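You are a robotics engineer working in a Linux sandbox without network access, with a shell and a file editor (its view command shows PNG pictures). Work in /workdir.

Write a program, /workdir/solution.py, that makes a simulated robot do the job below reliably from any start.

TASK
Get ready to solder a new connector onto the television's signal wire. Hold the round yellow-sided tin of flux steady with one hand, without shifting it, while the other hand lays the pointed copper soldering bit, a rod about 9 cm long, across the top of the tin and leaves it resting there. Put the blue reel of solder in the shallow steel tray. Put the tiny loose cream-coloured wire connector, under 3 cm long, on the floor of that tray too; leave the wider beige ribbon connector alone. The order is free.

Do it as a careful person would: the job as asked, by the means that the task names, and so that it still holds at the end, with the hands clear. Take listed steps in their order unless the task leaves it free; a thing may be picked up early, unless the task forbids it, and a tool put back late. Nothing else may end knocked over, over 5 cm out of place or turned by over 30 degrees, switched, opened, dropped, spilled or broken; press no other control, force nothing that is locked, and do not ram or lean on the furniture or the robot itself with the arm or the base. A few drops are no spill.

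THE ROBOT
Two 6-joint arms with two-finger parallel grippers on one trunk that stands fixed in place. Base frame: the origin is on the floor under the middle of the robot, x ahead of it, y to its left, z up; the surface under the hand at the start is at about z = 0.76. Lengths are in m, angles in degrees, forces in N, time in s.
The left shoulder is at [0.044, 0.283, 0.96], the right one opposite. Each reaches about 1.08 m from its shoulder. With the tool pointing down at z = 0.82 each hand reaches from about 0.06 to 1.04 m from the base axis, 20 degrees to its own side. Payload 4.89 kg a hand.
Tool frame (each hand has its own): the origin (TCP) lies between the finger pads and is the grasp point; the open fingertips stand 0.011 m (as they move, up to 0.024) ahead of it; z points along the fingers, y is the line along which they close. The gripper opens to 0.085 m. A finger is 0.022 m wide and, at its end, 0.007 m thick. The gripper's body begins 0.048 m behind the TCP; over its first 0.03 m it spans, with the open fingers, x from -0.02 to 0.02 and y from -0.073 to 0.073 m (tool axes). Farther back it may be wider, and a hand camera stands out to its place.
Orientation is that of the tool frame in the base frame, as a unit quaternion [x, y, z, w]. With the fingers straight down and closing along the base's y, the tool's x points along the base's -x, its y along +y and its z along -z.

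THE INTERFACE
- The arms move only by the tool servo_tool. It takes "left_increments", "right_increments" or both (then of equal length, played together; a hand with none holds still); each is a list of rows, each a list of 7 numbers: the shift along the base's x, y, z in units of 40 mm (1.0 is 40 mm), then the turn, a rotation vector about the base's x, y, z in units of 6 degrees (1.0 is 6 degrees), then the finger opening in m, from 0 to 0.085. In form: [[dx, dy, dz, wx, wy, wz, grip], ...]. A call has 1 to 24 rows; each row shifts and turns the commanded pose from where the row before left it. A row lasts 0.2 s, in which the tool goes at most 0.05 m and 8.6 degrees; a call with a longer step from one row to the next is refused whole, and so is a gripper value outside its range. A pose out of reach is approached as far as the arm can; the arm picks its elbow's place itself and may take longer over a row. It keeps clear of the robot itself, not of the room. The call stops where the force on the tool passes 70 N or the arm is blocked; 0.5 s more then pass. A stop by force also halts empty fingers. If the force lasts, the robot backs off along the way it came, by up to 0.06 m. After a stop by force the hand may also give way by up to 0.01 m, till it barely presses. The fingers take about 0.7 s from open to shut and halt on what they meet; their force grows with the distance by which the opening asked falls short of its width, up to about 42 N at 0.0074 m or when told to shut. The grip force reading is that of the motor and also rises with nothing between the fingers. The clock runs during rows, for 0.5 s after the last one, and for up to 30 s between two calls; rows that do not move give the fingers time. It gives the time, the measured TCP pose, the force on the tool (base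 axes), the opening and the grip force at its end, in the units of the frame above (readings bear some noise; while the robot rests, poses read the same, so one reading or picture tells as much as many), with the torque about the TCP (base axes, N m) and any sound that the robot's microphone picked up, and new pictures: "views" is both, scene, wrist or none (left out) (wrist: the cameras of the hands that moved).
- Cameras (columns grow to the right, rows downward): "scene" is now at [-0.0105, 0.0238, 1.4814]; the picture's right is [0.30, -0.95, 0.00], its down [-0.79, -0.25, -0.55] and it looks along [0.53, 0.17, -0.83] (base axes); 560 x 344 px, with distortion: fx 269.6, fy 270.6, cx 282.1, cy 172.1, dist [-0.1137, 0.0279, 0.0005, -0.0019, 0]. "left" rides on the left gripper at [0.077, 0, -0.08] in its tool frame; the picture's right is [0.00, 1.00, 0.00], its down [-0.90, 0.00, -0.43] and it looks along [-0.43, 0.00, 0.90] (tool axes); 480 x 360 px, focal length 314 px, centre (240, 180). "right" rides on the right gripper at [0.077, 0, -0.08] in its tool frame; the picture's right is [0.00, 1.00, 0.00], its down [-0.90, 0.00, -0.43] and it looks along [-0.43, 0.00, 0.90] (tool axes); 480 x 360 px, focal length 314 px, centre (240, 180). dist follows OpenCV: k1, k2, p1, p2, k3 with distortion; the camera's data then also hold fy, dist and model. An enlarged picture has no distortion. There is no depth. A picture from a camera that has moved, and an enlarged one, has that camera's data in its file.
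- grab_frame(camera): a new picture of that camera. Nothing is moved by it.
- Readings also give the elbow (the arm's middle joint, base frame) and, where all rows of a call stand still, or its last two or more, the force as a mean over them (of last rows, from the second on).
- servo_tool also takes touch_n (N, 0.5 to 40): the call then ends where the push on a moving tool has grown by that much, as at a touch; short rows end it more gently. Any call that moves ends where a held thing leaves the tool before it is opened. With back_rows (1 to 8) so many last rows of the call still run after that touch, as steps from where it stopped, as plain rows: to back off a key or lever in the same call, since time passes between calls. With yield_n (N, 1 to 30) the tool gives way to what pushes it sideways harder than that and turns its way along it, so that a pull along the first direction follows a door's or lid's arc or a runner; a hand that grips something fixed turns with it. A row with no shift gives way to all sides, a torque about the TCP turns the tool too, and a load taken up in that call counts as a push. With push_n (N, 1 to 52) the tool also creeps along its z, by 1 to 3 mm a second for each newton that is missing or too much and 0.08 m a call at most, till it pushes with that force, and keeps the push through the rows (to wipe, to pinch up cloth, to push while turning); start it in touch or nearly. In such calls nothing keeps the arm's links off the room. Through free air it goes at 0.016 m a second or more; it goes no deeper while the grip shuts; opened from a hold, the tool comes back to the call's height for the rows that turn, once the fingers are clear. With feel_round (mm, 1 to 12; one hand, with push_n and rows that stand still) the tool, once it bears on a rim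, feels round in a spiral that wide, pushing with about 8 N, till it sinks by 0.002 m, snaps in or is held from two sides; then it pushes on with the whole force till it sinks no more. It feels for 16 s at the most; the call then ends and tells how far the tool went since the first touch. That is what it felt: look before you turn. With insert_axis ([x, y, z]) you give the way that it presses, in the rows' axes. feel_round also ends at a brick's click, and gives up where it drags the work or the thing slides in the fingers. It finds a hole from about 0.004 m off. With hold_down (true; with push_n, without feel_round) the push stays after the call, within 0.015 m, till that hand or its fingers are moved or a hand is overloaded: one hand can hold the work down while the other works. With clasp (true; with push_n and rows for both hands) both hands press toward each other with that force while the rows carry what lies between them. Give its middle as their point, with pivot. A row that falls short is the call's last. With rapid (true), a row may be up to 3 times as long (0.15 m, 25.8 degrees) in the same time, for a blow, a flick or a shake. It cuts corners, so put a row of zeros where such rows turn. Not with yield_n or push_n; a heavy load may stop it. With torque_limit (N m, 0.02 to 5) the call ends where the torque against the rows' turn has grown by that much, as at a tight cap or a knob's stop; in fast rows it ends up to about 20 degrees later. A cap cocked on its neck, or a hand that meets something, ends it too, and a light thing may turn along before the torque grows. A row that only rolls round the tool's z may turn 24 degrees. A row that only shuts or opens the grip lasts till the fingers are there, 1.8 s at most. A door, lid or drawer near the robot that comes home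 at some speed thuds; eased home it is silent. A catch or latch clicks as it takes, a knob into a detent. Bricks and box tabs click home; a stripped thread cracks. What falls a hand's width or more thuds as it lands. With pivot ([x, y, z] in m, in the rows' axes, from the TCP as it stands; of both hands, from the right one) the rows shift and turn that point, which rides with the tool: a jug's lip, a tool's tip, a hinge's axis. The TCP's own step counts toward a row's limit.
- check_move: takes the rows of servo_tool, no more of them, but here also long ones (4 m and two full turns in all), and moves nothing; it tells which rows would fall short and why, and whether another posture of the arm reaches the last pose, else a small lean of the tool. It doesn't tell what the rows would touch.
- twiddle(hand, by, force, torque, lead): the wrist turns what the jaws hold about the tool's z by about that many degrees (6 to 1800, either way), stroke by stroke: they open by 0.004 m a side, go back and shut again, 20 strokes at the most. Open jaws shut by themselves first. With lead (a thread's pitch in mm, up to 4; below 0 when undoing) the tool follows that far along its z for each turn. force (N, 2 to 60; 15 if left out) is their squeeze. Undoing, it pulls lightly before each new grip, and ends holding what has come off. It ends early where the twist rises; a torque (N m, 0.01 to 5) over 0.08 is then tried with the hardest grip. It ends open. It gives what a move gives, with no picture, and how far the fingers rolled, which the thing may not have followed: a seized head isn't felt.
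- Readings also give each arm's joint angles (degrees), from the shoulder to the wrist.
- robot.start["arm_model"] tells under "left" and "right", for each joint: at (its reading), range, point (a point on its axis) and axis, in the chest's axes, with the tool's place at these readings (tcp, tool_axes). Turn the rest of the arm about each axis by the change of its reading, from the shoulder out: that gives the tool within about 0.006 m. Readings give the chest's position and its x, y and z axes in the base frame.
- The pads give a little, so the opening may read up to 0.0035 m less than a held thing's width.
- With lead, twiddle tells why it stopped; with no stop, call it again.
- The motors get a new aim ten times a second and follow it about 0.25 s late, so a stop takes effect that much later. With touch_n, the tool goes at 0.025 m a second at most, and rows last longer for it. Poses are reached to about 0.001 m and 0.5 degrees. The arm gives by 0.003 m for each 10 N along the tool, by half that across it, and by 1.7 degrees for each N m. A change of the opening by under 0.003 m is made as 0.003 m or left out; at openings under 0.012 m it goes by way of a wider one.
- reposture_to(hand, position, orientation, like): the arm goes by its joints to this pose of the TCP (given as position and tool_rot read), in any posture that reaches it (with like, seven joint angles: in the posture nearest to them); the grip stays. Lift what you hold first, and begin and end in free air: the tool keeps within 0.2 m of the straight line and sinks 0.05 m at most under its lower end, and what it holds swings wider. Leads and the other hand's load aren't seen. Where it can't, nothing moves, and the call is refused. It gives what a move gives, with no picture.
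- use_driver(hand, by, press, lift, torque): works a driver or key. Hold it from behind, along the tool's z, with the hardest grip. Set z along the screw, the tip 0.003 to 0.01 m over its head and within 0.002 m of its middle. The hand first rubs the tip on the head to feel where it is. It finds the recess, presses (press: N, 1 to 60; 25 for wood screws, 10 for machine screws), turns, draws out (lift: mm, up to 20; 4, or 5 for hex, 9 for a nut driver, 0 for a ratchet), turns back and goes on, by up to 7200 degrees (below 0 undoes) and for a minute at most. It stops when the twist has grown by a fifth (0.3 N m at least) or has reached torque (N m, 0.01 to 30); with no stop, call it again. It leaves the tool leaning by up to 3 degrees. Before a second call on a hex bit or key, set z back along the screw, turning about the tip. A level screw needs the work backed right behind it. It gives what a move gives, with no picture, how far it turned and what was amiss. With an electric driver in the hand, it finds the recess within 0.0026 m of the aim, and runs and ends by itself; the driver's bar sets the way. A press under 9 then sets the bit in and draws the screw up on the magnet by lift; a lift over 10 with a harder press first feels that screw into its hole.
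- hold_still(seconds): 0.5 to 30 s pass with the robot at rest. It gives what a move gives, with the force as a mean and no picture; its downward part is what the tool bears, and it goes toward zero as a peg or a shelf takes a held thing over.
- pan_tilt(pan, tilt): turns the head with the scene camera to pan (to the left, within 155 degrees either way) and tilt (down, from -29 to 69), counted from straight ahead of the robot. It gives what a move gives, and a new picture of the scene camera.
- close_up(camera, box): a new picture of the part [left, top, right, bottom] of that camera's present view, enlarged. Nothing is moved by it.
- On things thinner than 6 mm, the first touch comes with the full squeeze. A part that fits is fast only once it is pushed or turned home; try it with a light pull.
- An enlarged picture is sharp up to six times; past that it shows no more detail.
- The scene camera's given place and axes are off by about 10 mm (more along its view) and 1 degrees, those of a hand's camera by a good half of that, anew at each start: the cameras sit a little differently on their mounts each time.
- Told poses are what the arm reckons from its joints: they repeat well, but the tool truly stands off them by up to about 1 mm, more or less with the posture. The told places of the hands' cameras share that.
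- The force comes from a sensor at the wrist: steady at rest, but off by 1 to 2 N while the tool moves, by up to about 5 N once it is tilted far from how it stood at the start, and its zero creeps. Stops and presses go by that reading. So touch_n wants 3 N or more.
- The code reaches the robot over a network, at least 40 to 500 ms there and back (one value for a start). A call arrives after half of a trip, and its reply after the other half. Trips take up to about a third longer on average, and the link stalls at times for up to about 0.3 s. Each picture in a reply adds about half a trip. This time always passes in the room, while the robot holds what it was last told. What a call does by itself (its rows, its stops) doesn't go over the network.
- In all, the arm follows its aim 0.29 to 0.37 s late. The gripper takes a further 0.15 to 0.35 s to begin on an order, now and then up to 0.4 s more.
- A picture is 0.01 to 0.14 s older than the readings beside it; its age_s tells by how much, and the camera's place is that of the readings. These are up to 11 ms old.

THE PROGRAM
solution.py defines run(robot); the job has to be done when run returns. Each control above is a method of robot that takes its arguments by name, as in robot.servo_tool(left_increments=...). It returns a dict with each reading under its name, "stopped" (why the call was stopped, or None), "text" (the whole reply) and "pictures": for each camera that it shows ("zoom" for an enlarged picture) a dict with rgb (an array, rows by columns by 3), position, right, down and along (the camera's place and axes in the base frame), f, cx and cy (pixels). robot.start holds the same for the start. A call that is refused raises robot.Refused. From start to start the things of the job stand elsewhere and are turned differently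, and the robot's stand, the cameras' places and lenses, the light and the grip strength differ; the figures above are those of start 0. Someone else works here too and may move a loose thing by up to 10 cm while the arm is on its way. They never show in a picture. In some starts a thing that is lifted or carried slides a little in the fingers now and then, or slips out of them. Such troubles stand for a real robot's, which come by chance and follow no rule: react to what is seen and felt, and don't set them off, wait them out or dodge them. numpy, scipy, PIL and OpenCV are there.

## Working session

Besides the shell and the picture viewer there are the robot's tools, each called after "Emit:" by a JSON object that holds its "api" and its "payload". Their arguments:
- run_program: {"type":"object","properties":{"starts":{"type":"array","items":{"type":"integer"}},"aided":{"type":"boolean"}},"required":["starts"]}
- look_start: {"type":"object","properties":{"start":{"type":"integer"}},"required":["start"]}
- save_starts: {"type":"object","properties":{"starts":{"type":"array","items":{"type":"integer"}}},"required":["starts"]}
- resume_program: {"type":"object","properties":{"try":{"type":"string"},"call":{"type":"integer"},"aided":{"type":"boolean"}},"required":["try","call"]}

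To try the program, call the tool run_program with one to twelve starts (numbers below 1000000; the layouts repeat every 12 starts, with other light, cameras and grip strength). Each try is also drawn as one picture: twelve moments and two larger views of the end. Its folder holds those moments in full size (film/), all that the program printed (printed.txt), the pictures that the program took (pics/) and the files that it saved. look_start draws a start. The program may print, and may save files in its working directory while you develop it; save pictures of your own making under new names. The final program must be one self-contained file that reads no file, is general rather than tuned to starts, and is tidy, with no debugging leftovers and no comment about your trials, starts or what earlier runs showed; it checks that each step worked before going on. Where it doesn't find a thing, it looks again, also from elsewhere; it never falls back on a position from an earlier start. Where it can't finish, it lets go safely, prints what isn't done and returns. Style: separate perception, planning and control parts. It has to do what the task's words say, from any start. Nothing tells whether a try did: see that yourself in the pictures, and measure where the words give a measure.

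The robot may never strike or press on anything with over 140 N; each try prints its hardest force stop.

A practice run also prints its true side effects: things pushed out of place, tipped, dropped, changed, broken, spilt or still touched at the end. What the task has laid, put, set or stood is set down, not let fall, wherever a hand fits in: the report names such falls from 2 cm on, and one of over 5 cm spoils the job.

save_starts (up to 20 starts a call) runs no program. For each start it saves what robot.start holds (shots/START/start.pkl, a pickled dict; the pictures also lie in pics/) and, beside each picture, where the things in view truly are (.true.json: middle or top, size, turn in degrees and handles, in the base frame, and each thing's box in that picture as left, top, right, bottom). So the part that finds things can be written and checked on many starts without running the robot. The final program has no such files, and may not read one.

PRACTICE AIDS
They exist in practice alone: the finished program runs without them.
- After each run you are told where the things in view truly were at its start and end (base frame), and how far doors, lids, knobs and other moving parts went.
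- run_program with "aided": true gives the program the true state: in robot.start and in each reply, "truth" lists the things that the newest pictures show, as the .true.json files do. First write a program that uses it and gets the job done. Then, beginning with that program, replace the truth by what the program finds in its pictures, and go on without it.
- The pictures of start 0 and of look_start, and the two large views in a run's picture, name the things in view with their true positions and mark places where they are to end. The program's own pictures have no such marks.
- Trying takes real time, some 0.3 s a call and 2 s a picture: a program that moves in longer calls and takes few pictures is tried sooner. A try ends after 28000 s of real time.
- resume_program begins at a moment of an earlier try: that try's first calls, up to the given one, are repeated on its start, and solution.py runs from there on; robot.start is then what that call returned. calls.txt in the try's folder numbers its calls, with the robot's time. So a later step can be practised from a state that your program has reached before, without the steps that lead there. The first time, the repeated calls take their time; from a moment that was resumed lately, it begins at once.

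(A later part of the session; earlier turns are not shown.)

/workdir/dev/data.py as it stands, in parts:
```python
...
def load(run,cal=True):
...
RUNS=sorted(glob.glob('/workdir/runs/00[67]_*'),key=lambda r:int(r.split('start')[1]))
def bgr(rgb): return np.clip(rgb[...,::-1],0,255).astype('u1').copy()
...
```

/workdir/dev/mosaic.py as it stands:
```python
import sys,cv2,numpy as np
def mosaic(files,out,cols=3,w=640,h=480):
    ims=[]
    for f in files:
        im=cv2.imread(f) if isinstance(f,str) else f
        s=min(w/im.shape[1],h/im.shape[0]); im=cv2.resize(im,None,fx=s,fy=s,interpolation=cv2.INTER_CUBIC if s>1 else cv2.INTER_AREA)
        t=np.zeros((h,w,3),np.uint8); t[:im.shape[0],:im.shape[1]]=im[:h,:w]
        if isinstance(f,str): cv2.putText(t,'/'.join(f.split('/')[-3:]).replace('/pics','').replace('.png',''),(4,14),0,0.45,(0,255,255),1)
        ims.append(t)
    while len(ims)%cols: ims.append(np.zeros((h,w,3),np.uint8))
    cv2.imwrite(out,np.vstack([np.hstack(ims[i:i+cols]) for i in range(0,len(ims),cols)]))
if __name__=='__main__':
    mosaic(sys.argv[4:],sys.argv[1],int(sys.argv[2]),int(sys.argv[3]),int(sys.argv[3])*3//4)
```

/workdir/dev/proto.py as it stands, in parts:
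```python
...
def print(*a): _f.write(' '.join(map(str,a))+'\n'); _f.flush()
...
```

View /workdir/view/m.png

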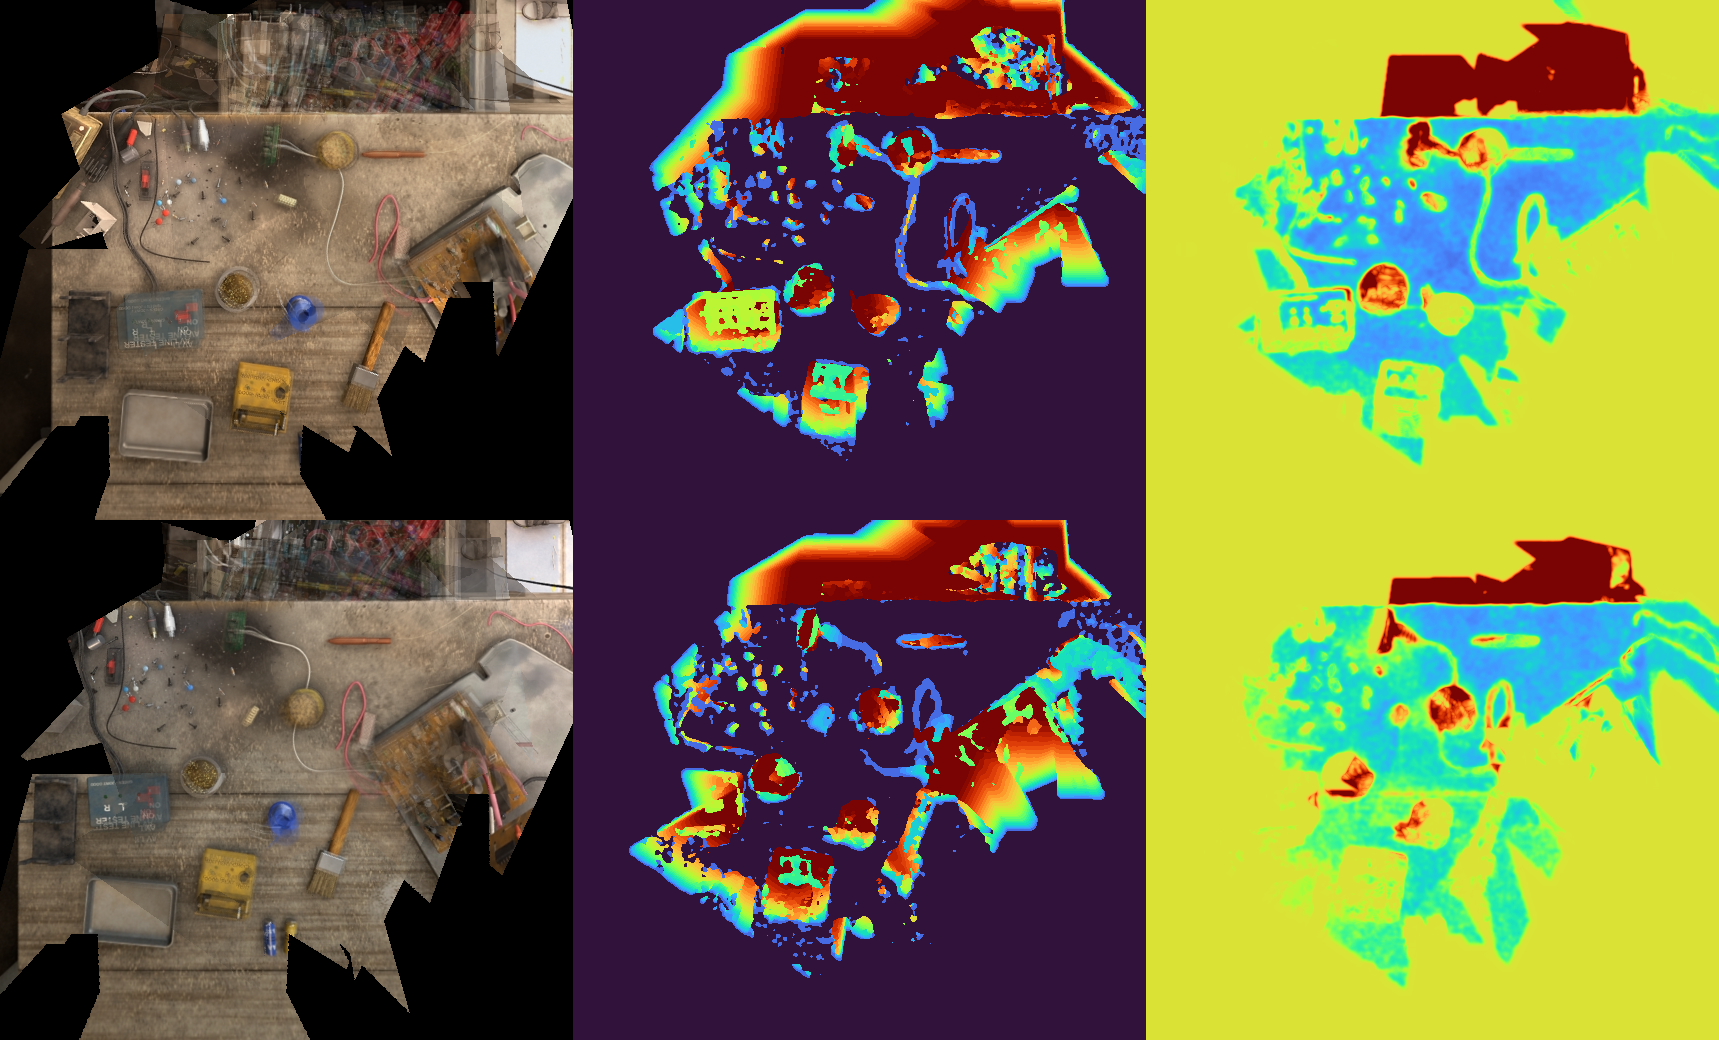

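```bash
cd /workdir && ls && wc -l src/*.py dev/*.py && cat src/a_geometry.py src/b_views.py
```

```text
dev
pics
runs
shots
solution.py
src
start0
view
  118 src/a_geometry.py
  175 src/b_views.py
   36 src/c_relief.py
   10 dev/cal.py
   22 dev/data.py
   16 dev/e1.py
   41 dev/e2.py
   28 dev/e3.py
   25 dev/e4.py
   39 dev/lib0.py
   13 dev/mosaic.py
   17 dev/ov.py
  143 dev/proto.py
   10 dev/rel.py
   10 dev/summ.py
  703 total
"""Get a repair bench ready for soldering.

The reel of solder and the cream connector go into the steel tray. Then the right hand holds
the tin of flux while the left hand lays the copper bit across it.

The file has five parts: geometry, perception, planning, control and the job itself.
Lengths are in metres and angles in degrees, in the robot's base frame.
"""
import itertools
import math
from dataclasses import dataclass, replace

import cv2
import numpy as np
from scipy import ndimage
from scipy.optimize import least_squares, minimize
from scipy.spatial.transform import Rotation

# ======================================================================================
# Geometry: sizes of the things and of the hand
# ======================================================================================

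BENCH = 0.76
UP = np.array([0.0, 0.0, 1.0])

REEL_RADIUS, REEL_HOLE, REEL_HEIGHT = 0.020, 0.0088, 0.026
REEL_TAIL = np.array([[0.010, 0.0183], [0.0254, 0.0202], [0.049, 0.0171]])
REEL_TAIL_HEIGHT = 0.020
CONNECTOR_LENGTH, CONNECTOR_WIDTH, CONNECTOR_HEIGHT = 0.026, 0.009, 0.007
CONNECTOR_SLOTS, CONNECTOR_PITCH = 6, 0.0038
TIN_RADIUS, TIN_HEIGHT = 0.0275, 0.016
BIT_LENGTH, BIT_RADIUS = 0.093, 0.0052
TRAY_LENGTH, TRAY_WIDTH, TRAY_CORNER, TRAY_FLOOR, TRAY_RIM = 0.118, 0.078, 0.009, 0.003, 0.020

WIDE_OPEN = 0.085
FINGER_HALF_WIDTH = 0.011
CAMERA_PLACE = np.array([0.077, 0.0, -0.08])
CAMERA_TILT = 25.5


def heading(degrees):
    """The level unit vector at this angle from the base's x."""
    return np.array([math.cos(math.radians(degrees)), math.sin(math.radians(degrees)), 0.0])


def wrap(angle, period=360.0):
    return (angle + period / 2) % period - period / 2


def at_height(point, z):
    return np.array([point[0], point[1], z])


def level_distance(a, b):
    return math.hypot(a[0] - b[0], a[1] - b[1])


def laid_out(points, origin, yaw):
    """Flat points of a thing's own frame, set at the origin and turned by the yaw."""
    points = np.asarray(points)
    return origin + points[..., :1] * heading(yaw) + points[..., 1:2] * heading(yaw + 90)


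def tip_reach(opening):
    """How far the fingertips stand ahead of the TCP; they swing forward as they shut."""
    link = 0.057
    return 0.0237 - (link - math.sqrt(link ** 2 - (opening / 2 - 0.006) ** 2))


def hand_boxes(opening):
    """The hand as boxes (low corner, high corner) in the tool frame."""
    tip, half = tip_reach(opening), opening / 2
    finger = [((-0.011, half, tip - 0.037), (0.011, half + 0.007, tip)),
              ((-0.011, half + 0.007, tip - 0.037), (0.011, half + 0.014, tip - 0.006)),
              ((-0.014, half, tip - 0.058), (0.014, half + 0.027, tip - 0.040))]
    mirrored = [((lo[0], -hi[1], lo[2]), (hi[0], -lo[1], hi[2])) for lo, hi in finger]
    body = [((-0.020, -0.073, -0.103), (0.020, 0.073, tip - 0.058)),
            ((-0.038, -0.038, -0.290), (0.038, 0.038, -0.103)),
            ((-0.054, -0.017, -0.119), (-0.031, 0.017, -0.083)),
            ((0.038, -0.022, -0.120), (0.104, 0.022, -0.085))]
    return np.array(finger + mirrored + body)


@dataclass(frozen=True)
class Pose:
    """A tool pose. The fingers point down, and by `lean` toward the heading `yaw`; they close
    level and square to that heading. The camera rides on the side away from the heading."""
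    xyz: np.ndarray
    yaw: float = 0.0
    lean: float = 0.0

    @property
    def rotation(self):
        return Rotation.from_euler("ZY", [self.yaw, 180.0 - self.lean], degrees=True)

    @property
    def axes(self):
        return self.rotation.as_matrix()

    def shifted(self, shift):
        return replace(self, xyz=self.xyz + shift)

    def raised_to(self, z):
        return replace(self, xyz=at_height(self.xyz, max(z, self.xyz[2])))

    def to_base(self, points):
        return self.xyz + np.asarray(points) @ self.axes.T

    def to_tool(self, points):
        return (np.asarray(points) - self.xyz) @ self.axes


@dataclass(frozen=True)
class Thing:
    """Where a thing is: the middle of its underside, and its turn."""
    foot: np.ndarray
    yaw: float = 0.0
    score: float = 0.0


# ======================================================================================
# Perception: pictures, plan views and the cameras' true mounts
# ======================================================================================

@dataclass(frozen=True)
class Grid:
    """A level raster in the base frame: rows run along x, columns along y."""
    x0: float
    y0: float
    rows: int
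    columns: int
    cell: float

    @classmethod
    def around(cls, point, radius, cell):
        count = int(round(radius / cell))
        return cls(point[0] - count * cell, point[1] - count * cell, 2 * count + 1, 2 * count + 1, cell)

    def point(self, row, column, z):
        return np.stack(np.broadcast_arrays(self.x0 + row * self.cell, self.y0 + column * self.cell, z), axis=-1)

    def index(self, points):
        points = np.asarray(points)
        return (points[..., 0] - self.x0) / self.cell, (points[..., 1] - self.y0) / self.cell

    def points(self, z):
        return self.point(*np.indices((self.rows, self.columns)), z)


class Mount:
    """How a hand's camera truly sits: a shift and a turn from its told place, in its own axes."""

    def __init__(self):
        self.error = np.zeros(6)


class View:
    """One picture of a hand's camera, with the pixels that the hand itself hides."""

    def __init__(self, picture, mount, pose, opening):
        self.rgb = np.ascontiguousarray(picture["rgb"], dtype=np.float32)
        self.mount = mount
        self.told_place = np.array(picture["position"], dtype=float)
        self.told_axes = np.column_stack([picture["right"], picture["down"], picture["along"]])
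        self.f, self.centre = picture["f"], np.array([picture["cx"], picture["cy"]]) - 0.5
        self.clear = self._clear_of_hand(pose, opening)

    def _clear_of_hand(self, pose, opening):
        clear = np.full(self.rgb.shape[:2], 255, np.uint8)
        margin = 0.002 if self.mount.error.any() else 0.008
        for low, high in hand_boxes(opening)[:7]:
            low = np.maximum(low - margin, [-1, -1, -0.06])
            pixels = self.project(pose.to_base(list(itertools.product(*zip(low, high + margin)))))
            cv2.fillConvexPoly(clear, cv2.convexHull(pixels.round().astype(np.int32)), 0)
        return clear

    def camera(self, error=None):
        """The camera's place, and its axes (right, down, along) as columns."""
        error = self.mount.error if error is None else error
        return (self.told_place + self.told_axes @ error[:3],
                self.told_axes @ Rotation.from_rotvec(error[3:]).as_matrix())

    def project(self, points):
        place, axes = self.camera()
        local = (np.asarray(points) - place) @ axes
        return self.centre + self.f * local[..., :2] / np.maximum(local[..., 2:], 1e-3)

    def ground(self, pixels, z, error=None):
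        """Where the rays of these pixels meet the level plane at height z."""
        place, axes = self.camera(error)
        flat = (np.asarray(pixels) - self.centre) / self.f
        rays = flat @ axes[:, :2].T + axes[:, 2]
        return place + rays * ((z - place[2]) / rays[..., 2:])

    def pixel_size(self, point):
        """The length that one pixel spans at this point."""
        place, axes = self.camera()
        return float((np.asarray(point) - place) @ axes[:, 2]) / self.f

    def shows(self, points):
        """The share of these points that is in view."""
        pixels = self.project(np.reshape(points, (1, -1, 3))).astype(np.float32)
        return float(np.mean(cv2.remap(self.clear, pixels, None, cv2.INTER_NEAREST) > 0))

    def plan(self, grid, z, image=None):
        """The picture as seen from straight above, true to scale at height z, and its valid cells."""
        place, axes = self.camera()
        lens = np.array([[self.f, 0, self.centre[0]], [0, self.f, self.centre[1]], [0, 0, 1]])
        steps = np.column_stack([[0, grid.cell, 0], [grid.cell, 0, 0], grid.point(0, 0, z) - place])
        warp, size = lens @ axes.T @ steps, (grid.columns, grid.rows)
        if image is None:
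            fineness = grid.cell / self.pixel_size(grid.point(grid.rows / 2, grid.columns / 2, z))
            image = blurred(self.rgb, 0.4 * fineness) if 1.5 < fineness < 20 else self.rgb
        values = cv2.warpPerspective(image, warp, size, flags=cv2.INTER_LINEAR | cv2.WARP_INVERSE_MAP,
                                     borderMode=cv2.BORDER_REPLICATE)
        valid = cv2.warpPerspective(self.clear, warp, size, flags=cv2.INTER_NEAREST | cv2.WARP_INVERSE_MAP) > 0
        depth = np.add.outer(warp[2, 1] * np.arange(grid.rows), warp[2, 0] * np.arange(grid.columns)) + warp[2, 2]
        return values, valid & (depth > 0.03)


def blurred(image, sigma):
    return cv2.GaussianBlur(image, (0, 0), sigma)


def brightness(rgb):
    return np.log(rgb.mean(axis=-1) + 8.0)


def grain(rgb, fine, coarse):
    """The fine texture of a picture, free of light and shade."""
    light = brightness(rgb)
    return blurred(light, fine) - blurred(light, coarse)


WORK_AREA = Grid(0.28, -0.42, 780, 860, 0.001)


def parabola_peak(before, peak, after):
    return 0.5 * (before - after) / min(before - 2 * peak + after, -1e-6)


def match_patches(first, second, search):
    """Pairs of grid cells at which two plan views show the same patch of the bench."""
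    (image_a, valid_a), (image_b, valid_b) = first, second
    half, reach = 14, 14 + search
    usable = (ndimage.minimum_filter(valid_a, 2 * half + 1, mode="constant")
              & ndimage.minimum_filter(valid_b, 2 * reach + 1, mode="constant"))
    pairs = []
    for row, column in np.argwhere(usable[::20, ::20]) * 20:
        patch = image_a[row - half:row + half + 1, column - half:column + half + 1]
        window = image_b[row - reach:row + reach + 1, column - reach:column + reach + 1]
        fit = cv2.matchTemplate(window, patch, cv2.TM_CCOEFF_NORMED)
        i, j = np.unravel_index(fit.argmax(), fit.shape)
        if fit[i, j] < 0.55 or not (0 < i < 2 * search and 0 < j < 2 * search):
            continue
        pairs.append([row, column, row + i - search + parabola_peak(*fit[i - 1:i + 2, j]),
                      column + j - search + parabola_peak(*fit[i, j - 1:j + 2])])
    return np.reshape(pairs, (-1, 4))


def calibrate(views):
    """Set the cameras' mounts so that all views agree on where the bench's grain lies.
    Returns, for the least certain mount, how many matched patches agree to within a millimetre."""
    mounts = list(dict.fromkeys(view.mount for view in views))
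    spread = np.tile([0.005] * 3 + [math.radians(0.6)] * 3, len(mounts))
    for search, tolerance in ((22, 0.003), (6, 0.0008), (3, 0.0004)):
        plans = [view.plan(WORK_AREA, BENCH) for view in views]
        plans = [(np.clip(grain(rgb, 1.0, 4.0), -0.06, 0.06), valid) for rgb, valid in plans]
        links = []
        for (a, plan_a), (b, plan_b) in itertools.combinations(zip(views, plans), 2):
            cells = match_patches(plan_a, plan_b, search)
            if len(cells):
                links.append((a, a.project(WORK_AREA.point(cells[:, 0], cells[:, 1], BENCH)),
                              b, b.project(WORK_AREA.point(cells[:, 2], cells[:, 3], BENCH))))
        if not links:
            return 0

        def gaps(scaled):
            errors = dict(zip(mounts, (scaled * spread).reshape(-1, 6)))
            return [np.linalg.norm(a.ground(in_a, BENCH, errors[a.mount]) - b.ground(in_b, BENCH, errors[b.mount]),
                                   axis=1) for a, in_a, b, in_b in links]

        def misfit(scaled):
            ratio = np.concatenate(gaps(scaled)) / tolerance
            return np.sum(ratio ** 2 / (1 + ratio ** 2)) + scaled @ scaled

        start = np.concatenate([mount.error for mount in mounts]) / spread
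        best = minimize(misfit, start, method="BFGS", options={"maxiter": 60, "gtol": 0.05}).x
        for mount, error in zip(mounts, (best * spread).reshape(-1, 6)):
            mount.error = error
    agreeing = [int(np.sum(gap < 0.001)) for gap in gaps(best)]
    return min(sum(count for count, (a, _, b, _) in zip(agreeing, links) if mount in (a.mount, b.mount))
               for mount in mounts)
```

```bash
cd /workdir && cat src/c_relief.py dev/data.py dev/proto.py
```

```text
# ======================================================================================
# Perception: the relief of the bench
# ======================================================================================

RELIEF_GRID = Grid(0.28, -0.42, 520, 573, 0.0015)
RELIEF_LEVELS = np.array([0, 2, 4, 6, 8, 10, 12.5, 15, 17.5, 20, 23, 26, 29, 32, 35, 39, 43, 47, 52, 57, 62, 68,
                          74, 80, 87, 94, 101, 109, 117, 125, 133, 141, 149, 157, 165, 173]) / 1000


def stereo_features(view):
    """Fine texture and colour of a picture, in units of their usual noise."""
    logs = np.log(blurred(view.rgb, 0.8) + 12.0)
    light = logs.mean(axis=-1)
    colour = np.dstack([logs[..., 0] - logs[..., 1], logs[..., 1] - logs[..., 2]])
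    return np.dstack([(light - blurred(light, 3.0)) / 0.03, colour / 0.05, light / 0.35])


def measure_relief(views):
    """The height over the bench at each cell: the level at which the views agree best."""
    features = [stereo_features(view) for view in views]
    costs = []
    for level in RELIEF_LEVELS:
        plans = [view.plan(RELIEF_GRID, BENCH + level, image) for view, image in zip(views, features)]
        total = np.full((RELIEF_GRID.rows, RELIEF_GRID.columns), 0.25, np.float32)
        count = np.full_like(total, 0.5)
        for (i, (a, valid_a)), (j, (b, valid_b)) in itertools.combinations(enumerate(plans), 2):
            if views[i].mount is not views[j].mount:
                continue
            both = (valid_a & valid_b).astype(np.float32)
            gap = cv2.absdiff(a, b).reshape(-1, 4) @ np.full(4, 0.25, np.float32)
            total += both * np.minimum(gap.reshape(both.shape), 1.5)
            count += both
        costs.append(blurred(total / count, 1.8))
    return np.array(costs)
import sys,glob,pickle,math,numpy as np,cv2,os,time
from scipy.spatial.transform import Rotation
ns={}
for f in sorted(glob.glob('/workdir/src/*.py')):
    exec(compile(open(f).read(),f,'exec'),globals())
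def pose_of(v):
    e=Rotation.from_quat(v['quat']).as_matrix()
    return Pose(np.array(v['tcp']),math.degrees(math.atan2(-e[0,1],e[1,1])),math.degrees(math.asin(-e[2,0])))
def load(run,cal=True):
    raw=pickle.load(open(run+'/views.pkl','rb')); M={'left':Mount(),'right':Mount()}
    cf=run+'/mounts.pkl'
    if cal and os.path.exists(cf):
        for k,e in pickle.load(open(cf,'rb')).items(): M[k].error=e
    out=[]
    for v in raw:
        w=View(v['pic'],M[v['hand']],pose_of(v),v['width']); w.tag=v['tag']; w.hand=v['hand']; w.pose=pose_of(v); w.width=v['width']; w.zoom=v['zoom']
        w.truth={t['name']+(' top' if 'top' in t else ''):t for t in (v.get('truth') or [])}; out.append(w)
    return out,M
RUNS=sorted(glob.glob('/workdir/runs/00[67]_*'),key=lambda r:int(r.split('start')[1]))
def bgr(rgb): return np.clip(rgb[...,::-1],0,255).astype('u1').copy()
sys.path.insert(0,'/workdir/dev')
from mosaic import mosaic
import math, pickle
from dataclasses import dataclass, replace
import numpy as np, cv2
from scipy.spatial.transform import Rotation

TABLE=0.76
_f=open('log.txt','w')
def print(*a): _f.write(' '.join(map(str,a))+'\n'); _f.flush()
def heading(d): return np.array([math.cos(math.radians(d)),math.sin(math.radians(d)),0.0])
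def wrap(a,period=360.0): return (a+period/2)%period-period/2
def tip_reach(w): return 0.0237-(0.05668-math.sqrt(0.057**2-(w/2-0.006)**2))
UP=np.array([0,0,1.0])

@dataclass(frozen=True)
class Pose:
    xyz: np.ndarray
    yaw: float=0.0
    lean: float=0.0
    @property
    def rotation(self): return Rotation.from_euler('ZY',[self.yaw,180-self.lean],degrees=True)
    def shifted(self,d): return replace(self,xyz=np.asarray(self.xyz)+d)
    def at_height(self,z): return replace(self,xyz=np.array([self.xyz[0],self.xyz[1],z]))
def pinch_pose(point,yaw,lean,w):
    M=Pose(np.zeros(3),yaw,lean).rotation.as_matrix()
    return Pose(np.asarray(point)-M[:,2]*tip_reach(w)-M[:,0]*(0.011 if lean>1 else 0),yaw,lean)

class Hand:
    def __init__(s,robot,name):
        s.robot,s.name=robot,name; s.reading=robot.start; s.opening=0.085
        s.pose=Pose(np.array(robot.start[name+'_position']))
    def _play(s,rows,**kw):
        s.reading=s.robot.servo_tool(**{s.name+'_increments':rows},**kw)
        if s.reading['stopped'] and 'as much as was asked;' not in s.reading['stopped']: print('  stop',s.name,s.reading['stopped'][:170])
        return s.reading['stopped']
    def move(s,goal,opening=None,step=0.04,**kw):
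        if opening is not None: s.opening=opening
        a=s.pose; d=np.asarray(goal.xyz)-a.xyz
        n=max(1,math.ceil(np.linalg.norm(d)/step),math.ceil(math.hypot(goal.yaw-a.yaw,goal.lean-a.lean)/8))
        P=[Pose(a.xyz+d*t,a.yaw+(goal.yaw-a.yaw)*t,a.lean+(goal.lean-a.lean)*t) for t in np.linspace(0,1,n+1)]
        rows=[[*((q.xyz-p.xyz)/0.04),*((q.rotation*p.rotation.inv()).as_rotvec(degrees=True)/6),s.opening] for p,q in zip(P,P[1:])]
        for i in range(0,n,24):
            if s._play(rows[i:i+24],**kw):
                e=Rotation.from_quat(s.reading[s.name+'_tool_rot']).as_matrix()
                s.pose=Pose(np.array(s.reading[s.name+'_position']),math.degrees(math.atan2(-e[0,1],e[1,1])),math.degrees(math.asin(-e[2,0])))
                return False
        s.pose=P[-1]
        err=np.array(s.reading[s.name+'_position'])-goal.xyz
        if np.linalg.norm(err)>0.002: print('  err',s.name,err.round(4))
        return True
    def grip(s,w):
        s.opening=w; s._play([[0]*6+[w]])
        return s.width
    @property
    def width(s): return s.reading[s.name+'_grip_width']
    @property
    def force(s): return s.reading[s.name+'_grasp_force']

LOG=[]; T={}
def look(h,tag,P=None,half=0.06):
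    if P is None: r=h.robot.grab_frame(camera=h.name)
    else:
        M=h.pose.rotation.as_matrix(); d=M.T@(np.asarray(P)-h.pose.xyz)-[0.077,0,-0.08]
        z=d@[-0.43,0,0.903]; u=240+313*d[1]/z; v=180+313*(d@[-0.903,0,-0.43])/z; k=max(313*half/z,30)
        r=h.robot.close_up(camera=h.name,box=[max(0,u-k*4/3),max(0,v-k),min(480,u+k*4/3),min(360,v+k)])
    for t in r['truth']:
        c=t.get('top',t.get('centre')); key=t['name']+('' if 'top' not in t else ' top')
        if key in T and key not in ('screw','disc capacitor','resistor','AA battery') and np.linalg.norm(np.subtract(c,T[key].get('top',T[key].get('centre'))))>0.004 and not h.holding: print('  moved',tag,key,T[key].get('top',T[key].get('centre')),T[key].get('yaw'),'->',c,t.get('yaw'),t.get('tilt'))
        T[key]=t
    LOG.append(dict(tag=tag,hand=h.name,pic=list(r['pictures'].values())[0],truth=r['truth'],tcp=h.reading[h.name+'_position'],quat=h.reading[h.name+'_tool_rot'],width=h.width,zoom=P is not None))
def st(n): t=T[n]; return (t['centre'],t['yaw'],t['tilt'])
def reel():
    t=T['solder reel']; return np.array(t['centre'])-heading(t['yaw'])*0.0145,t['yaw']
def thing(n): t=T[n]; return np.array(t.get('top',t.get('centre'))),t['yaw']

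def approach(h,where,plan,tag,opening,half):
    for i in range(4):
        p,yaw=where(); g=plan(p,yaw)
        h.move(g.shifted(UP*0.10),opening); look(h,tag+'_hover')
        if np.linalg.norm(where()[0]-p)>0.003: continue
        h.move(g.shifted(UP*0.05)); look(h,tag+'_pre',p,half)
        if np.linalg.norm(where()[0]-p)>0.003: h.move(g.shifted(UP*0.10)); continue
        h.move(g.shifted(UP*0.012),step=0.02); h.move(g,step=0.005,touch_n=4)
        return g

def run(robot):
    try: job(robot)
    finally: pickle.dump(LOG,open('views.pkl','wb'))
def job(robot):
    L,R=Hand(robot,'left'),Hand(robot,'right'); L.holding=R.holding=False
    for t in robot.start['truth']: T[t['name']+('' if 'top' not in t else ' top')]=t
    L.move(Pose(np.array([0.38,0.30,1.04])))
    for i,p in enumerate([Pose(np.array([0.42,0.20,1.0]),0,-10),Pose(np.array([0.44,0.24,0.99]),-40,-5),Pose(np.array([0.44,0.22,1.0]),-85,0)]):
        L.move(p); look(L,'lsurvey%d'%i)
    L.move(Pose(np.array([0.33,0.40,1.06]),-45,0))
    for i,p in enumerate([Pose(np.array([0.78,-0.14,1.02]),0,-5),Pose(np.array([0.66,-0.04,1.02]),-35,-15),Pose(np.array([0.58,0.0,1.02]),70,-10),Pose(np.array([0.48,0.08,1.02]),0,-15),Pose(np.array([0.46,-0.04,1.02]),30,-10)]):
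        R.move(p); look(R,'survey%d'%i)
    # reel
    for attempt in range(3):
        g=approach(R,reel,lambda p,y:pinch_pose([p[0],p[1],TABLE+0.002],wrap(y+160-90,180),0,0.04),'reel',0.054,0.06)
        off=reel()[1]-g.yaw
        R.grip(0.0); R.holding=True; print('reel grip',R.width,R.force)
        ok=R.move(g.shifted(UP*0.055),step=0.015); look(R,'reel_held'); print(st('solder reel'))
        tp,ty=thing('parts tray top'); yaw=wrap(ty-off,180); tail=heading(yaw+off)
        put=pinch_pose(tp+tail*0.006+UP*0.002,yaw,0,0.04)
        ok=ok and R.move(put.shifted(UP*0.052),step=0.025); look(R,'reel_over'); print(st('solder reel'),R.width)
        if not ok or R.width<0.03: R.holding=False; R.grip(0.054); R.move(R.pose.at_height(0.92)); look(R,'reel_lost'); print(st('solder reel')); continue
        R.move(put.shifted(UP*0.025),step=0.02);R.move(put.shifted(-UP*0.004),step=0.004,touch_n=3)
        R.grip(0.047); R.move(put.shifted(UP*0.05),step=0.015); R.move(put.shifted(UP*0.11),0.085); look(R,'reel_done',tp,0.07); R.holding=False; print('reel',st('solder reel'))
        break
    for attempt in range(3):
        g=approach(R,lambda:thing('cream wire connector'),lambda p,y:pinch_pose([p[0],p[1],TABLE+0.001],wrap(y,180),0,0.01),'conn',0.022,0.03)
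        R.grip(0.004); R.holding=True; print('conn grip',R.width,R.force)
        ok=R.move(g.shifted(UP*0.05),step=0.015); look(R,'conn_held',R.pose.xyz-UP*0.02,0.03); print(st('cream wire connector'))
        tp,ty=thing('parts tray top')
        put=pinch_pose(tp-tail*0.035+UP*0.001,90+wrap(ty-90,180),0,0.01)
        ok=ok and R.move(put.shifted(UP*0.047),step=0.025); look(R,'conn_over'); print(st('cream wire connector'),R.width)
        if not ok or R.width<0.006: R.holding=False; R.grip(0.03); R.move(R.pose.at_height(0.92)); look(R,'conn_lost'); print(st('cream wire connector')); continue
        R.move(put.shifted(UP*0.015),step=0.02);R.move(put.shifted(-UP*0.004),step=0.004,touch_n=3)
        R.grip(0.016); R.move(put.shifted(UP*0.05),step=0.015); R.move(put.shifted(UP*0.11),0.085); look(R,'conn_done',tp,0.07); R.holding=False; print('conn',st('cream wire connector'),st('solder reel'))
        break
    R.move(Pose(np.array([0.5,-0.12,0.95]),90,10))
    for attempt in range(3):
        def plan(p,y):
            y=-90+wrap(y+90,180); return pinch_pose(np.array([p[0],p[1],TABLE+0.001])-heading(y)*0.026,y,30,0.01)
        L.move(Pose(np.array([0.42,0.25,0.98]),-90,15))
        g=approach(L,lambda:thing('copper soldering bit'),plan,'bit',0.028,0.06)
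        L.grip(0.0); L.holding=True; print('bit grip',L.width,L.force)
        ok=L.move(g.shifted(UP*0.04),step=0.015); look(L,'bit_held'); print(st('copper soldering bit'))
        if not ok or L.width<0.006: L.holding=False; L.move(L.pose.at_height(0.92),0.03); look(L,'bit_lost'); print(st('copper soldering bit')); continue
        L.move(g.shifted(UP*0.04+[0,0.03,0]),step=0.015)
        R.holding=True
        t=approach(R,lambda:thing('flux tin'),lambda p,y:pinch_pose([p[0],p[1]-0.005,TABLE+0.0045],90,30,0.055),'tin',0.07,0.05)
        print('tin before',st('flux tin'))
        R.grip(0.06);R.grip(0.051); look(R,'tin_held'); print('tin held',st('flux tin'),R.width,R.force,R.reading['right_wrist_force'])
        c,_=thing('flux tin'); put=pinch_pose([c[0],c[1]+0.026,c[2]+0.009],-90,30,0.01)
        ok=L.move(put.shifted([0,0.07,0.02]),step=0.02) and L.move(put.shifted(UP*0.015),step=0.015); look(R,'bit_over'); look(L,'bit_over'); print(st('copper soldering bit'),L.width)
        if not ok or L.width<0.006:
            L.holding=False; L.move(L.pose.shifted([0,0.04,0.08]),0.03); R.grip(0.07); R.move(R.pose.shifted(UP*0.1)); look(R,'bit_lost'); R.move(Pose(np.array([0.5,-0.12,0.95]),90,10)); print(st('copper soldering bit')); continue
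        L.move(put.shifted(-UP*0.006),step=0.003,touch_n=3); look(R,'bit_down'); print('down',st('copper soldering bit'),st('flux tin'),L.pose.xyz-put.xyz)
        L.grip(0.018); robot.hold_still(seconds=1); look(R,'bit_open'); print('open',st('copper soldering bit'),st('flux tin'))
        L.move(L.pose.shifted([0,0.012,0.025]),step=0.008); L.move(L.pose.shifted([0,0.08,0.08])); look(R,'bit_left'); print('left',st('copper soldering bit'),st('flux tin'))
        R.grip(0.07); R.move(R.pose.shifted([0,-0.01,0.05]),step=0.012); R.move(Pose(np.array([c[0],c[1],0.9]),90,0)); robot.hold_still(seconds=8); look(R,'bit_done',c,0.06); print('done',st('copper soldering bit'),st('flux tin'))
        break
```

```bash
cd /workdir && cat dev/rel.py dev/ov.py dev/cal.py dev/mosaic.py; python3 - <<'E'
exec(open('dev/data.py').read())
V,M=load(RUNS[3])
print([ (v.tag,v.hand,v.zoom,v.rgb.shape) for v in V])
mosaic([bgr(v.rgb) for v in V[:8]],'view/m.png',4,480,360)
E
```

```text
exec(open('/workdir/dev/data.py').read())
ims=[]
for run in (RUNS[3],RUNS[5]):
    V,M=load(run); S=[v for v in V if 'survey' in v.tag]
    t=time.time(); C=measure_relief(S); print(time.time()-t)
    H=RELIEF_LEVELS[(C+RELIEF_LEVELS[:,None,None]*0.5).argmin(0)]
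    P=[v.plan(RELIEF_GRID,BENCH) for v in S]
    avg=sum(a*b[...,None] for a,b in P)/np.maximum(sum(b*1. for a,b in P),1)[...,None]
    ims+=[bgr(avg),cv2.applyColorMap(np.clip(np.sqrt(H/0.12)*255,0,255).astype('u1'),cv2.COLORMAP_TURBO),cv2.applyColorMap(np.clip(C.min(0)*300,0,255).astype('u1'),cv2.COLORMAP_TURBO)]
mosaic(ims,'/workdir/view/m.png',3,573,520)
exec(open('/workdir/dev/data.py').read())
def draw(im,grid,P,col=(0,255,0)):
    r,c=grid.index(P)
    for a,b in zip(np.ravel(r),np.ravel(c)): cv2.circle(im,(int(round(b)),int(round(a))),0,col,-1)
def rect(l,w,n=14): 
    t=np.linspace(-1,1,n); return np.r_[np.c_[t*l/2,t*0+w/2],np.c_[t*l/2,t*0-w/2],np.c_[t*0+l/2,t*w/2],np.c_[t*0-l/2,t*w/2]]
def circ(r,n=40): a=np.linspace(0,6.283,n); return np.c_[np.cos(a),np.sin(a)]*r
if __name__=='__main__':
  ims=[]
  for run in RUNS:
    V,M=load(run); by={v.tag:v for v in V}
    for tag,name,z,rad,sh in (('conn_pre','cream wire connector',.767,.02,rect(.026,.009,6)),('tin_hover','flux tin',.777,.045,circ(.0275)),('bit_hover','copper soldering bit',.765,.055,rect(.093,.0104)),('reel_hover','solder reel',.786,.06,np.r_[circ(.02),REEL_TAIL]),('survey0','parts tray top',.78,.08,rect(.118,.078))):
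        v=by[tag]; t=v.truth[name]; c=np.array(t.get('centre',t.get('top')))
        if 'reel' in name: c=c-heading(t['yaw'])*.0145
        g=Grid.around(c,rad,rad/90); im,ok=v.plan(g,z); im=bgr(im*1.3); im[~ok]//=2
        draw(im,g,laid_out(sh,c,t['yaw'])); ims.append(im)
  mosaic(ims,'/workdir/view/m.png',10,181,181)
exec(open('/workdir/dev/data.py').read())
for run in RUNS:
    V,M=load(run,False); S=[v for v in V if 'survey' in v.tag]
    t=time.time(); n=calibrate(S); dt=time.time()-t
    pickle.dump({k:m.error for k,m in M.items()},open(run+'/mounts.pkl','wb'))
    e0={k:m.error.copy() for k,m in M.items()}
    for m in M.values(): m.error=np.zeros(6)
    calibrate([v for v in S if v.hand=='right']); calibrate([v for v in S if v.hand=='left'])
    f=lambda e:' '.join('%5.1f'%x for x in np.r_[e[:3]*1000,np.degrees(e[3:])])
    print(run[-7:],n,'%.1fs'%dt,'L',f(e0['left']),'R',f(e0['right']),'| solo diff L',f(M['left'].error-e0['left']),'R',f(M['right'].error-e0['right']))
import sys,cv2,numpy as np
def mosaic(files,out,cols=3,w=640,h=480):
    ims=[]
    for f in files:
        im=cv2.imread(f) if isinstance(f,str) else f
        s=min(w/im.shape[1],h/im.shape[0]); im=cv2.resize(im,None,fx=s,fy=s,interpolation=cv2.INTER_CUBIC if s>1 else cv2.INTER_AREA)
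        t=np.zeros((h,w,3),np.uint8); t[:im.shape[0],:im.shape[1]]=im[:h,:w]
        if isinstance(f,str): cv2.putText(t,'/'.join(f.split('/')[-3:]).replace('/pics','').replace('.png',''),(4,14),0,0.45,(0,255,255),1)
        ims.append(t)
    while len(ims)%cols: ims.append(np.zeros((h,w,3),np.uint8))
    cv2.imwrite(out,np.vstack([np.hstack(ims[i:i+cols]) for i in range(0,len(ims),cols)]))
if __name__=='__main__':
    mosaic(sys.argv[4:],sys.argv[1],int(sys.argv[2]),int(sys.argv[3]),int(sys.argv[3])*3//4)
[('lsurvey0', 'left', False, (360, 480, 3)), ('lsurvey1', 'left', False, (360, 480, 3)), ('lsurvey2', 'left', False, (360, 480, 3)), ('survey0', 'right', False, (360, 480, 3)), ('survey1', 'right', False, (360, 480, 3)), ('survey2', 'right', False, (360, 480, 3)), ('survey3', 'right', False, (360, 480, 3)), ('survey4', 'right', False, (360, 480, 3)), ('reel_hover', 'right', False, (360, 480, 3)), ('reel_pre', 'right', True, (360, 480, 3)), ('reel_held', 'right', False, (360, 480, 3)), ('reel_over', 'right', False, (360, 480, 3)), ('reel_done', 'right', True, (360, 480, 3)), ('conn_hover', 'right', False, (360, 480, 3)), ('conn_pre', 'right', True, (360, 480, 3)), ('conn_held', 'right', True, (360, 480, 3)), ('conn_over', 'right', False, (360, 480, 3)), ('conn_done', 'right', True, (360, 480, 3)), ('bit_hover', 'left', False, (360, 480, 3)), ('bit_pre', 'left', True, (360, 480, 3)), ('bit_held', 'left', False, (360, 480, 3)), ('tin_hover', 'right', False, (360, 480, 3)), ('tin_pre', 'right', True, (360, 480, 3)), ('tin_held', 'right', False, (360, 480, 3)), ('bit_over', 'right', False, (360, 480, 3)), ('bit_over', 'left', False, (360, 480, 3)), ('bit_down', 'right', False, (360, 480, 3)), ('bit_open', 'right', False, (360, 480, 3)), ('bit_left', 'right', False, (360, 480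, 3)), ('bit_done', 'right', True, (360, 480, 3))]
```

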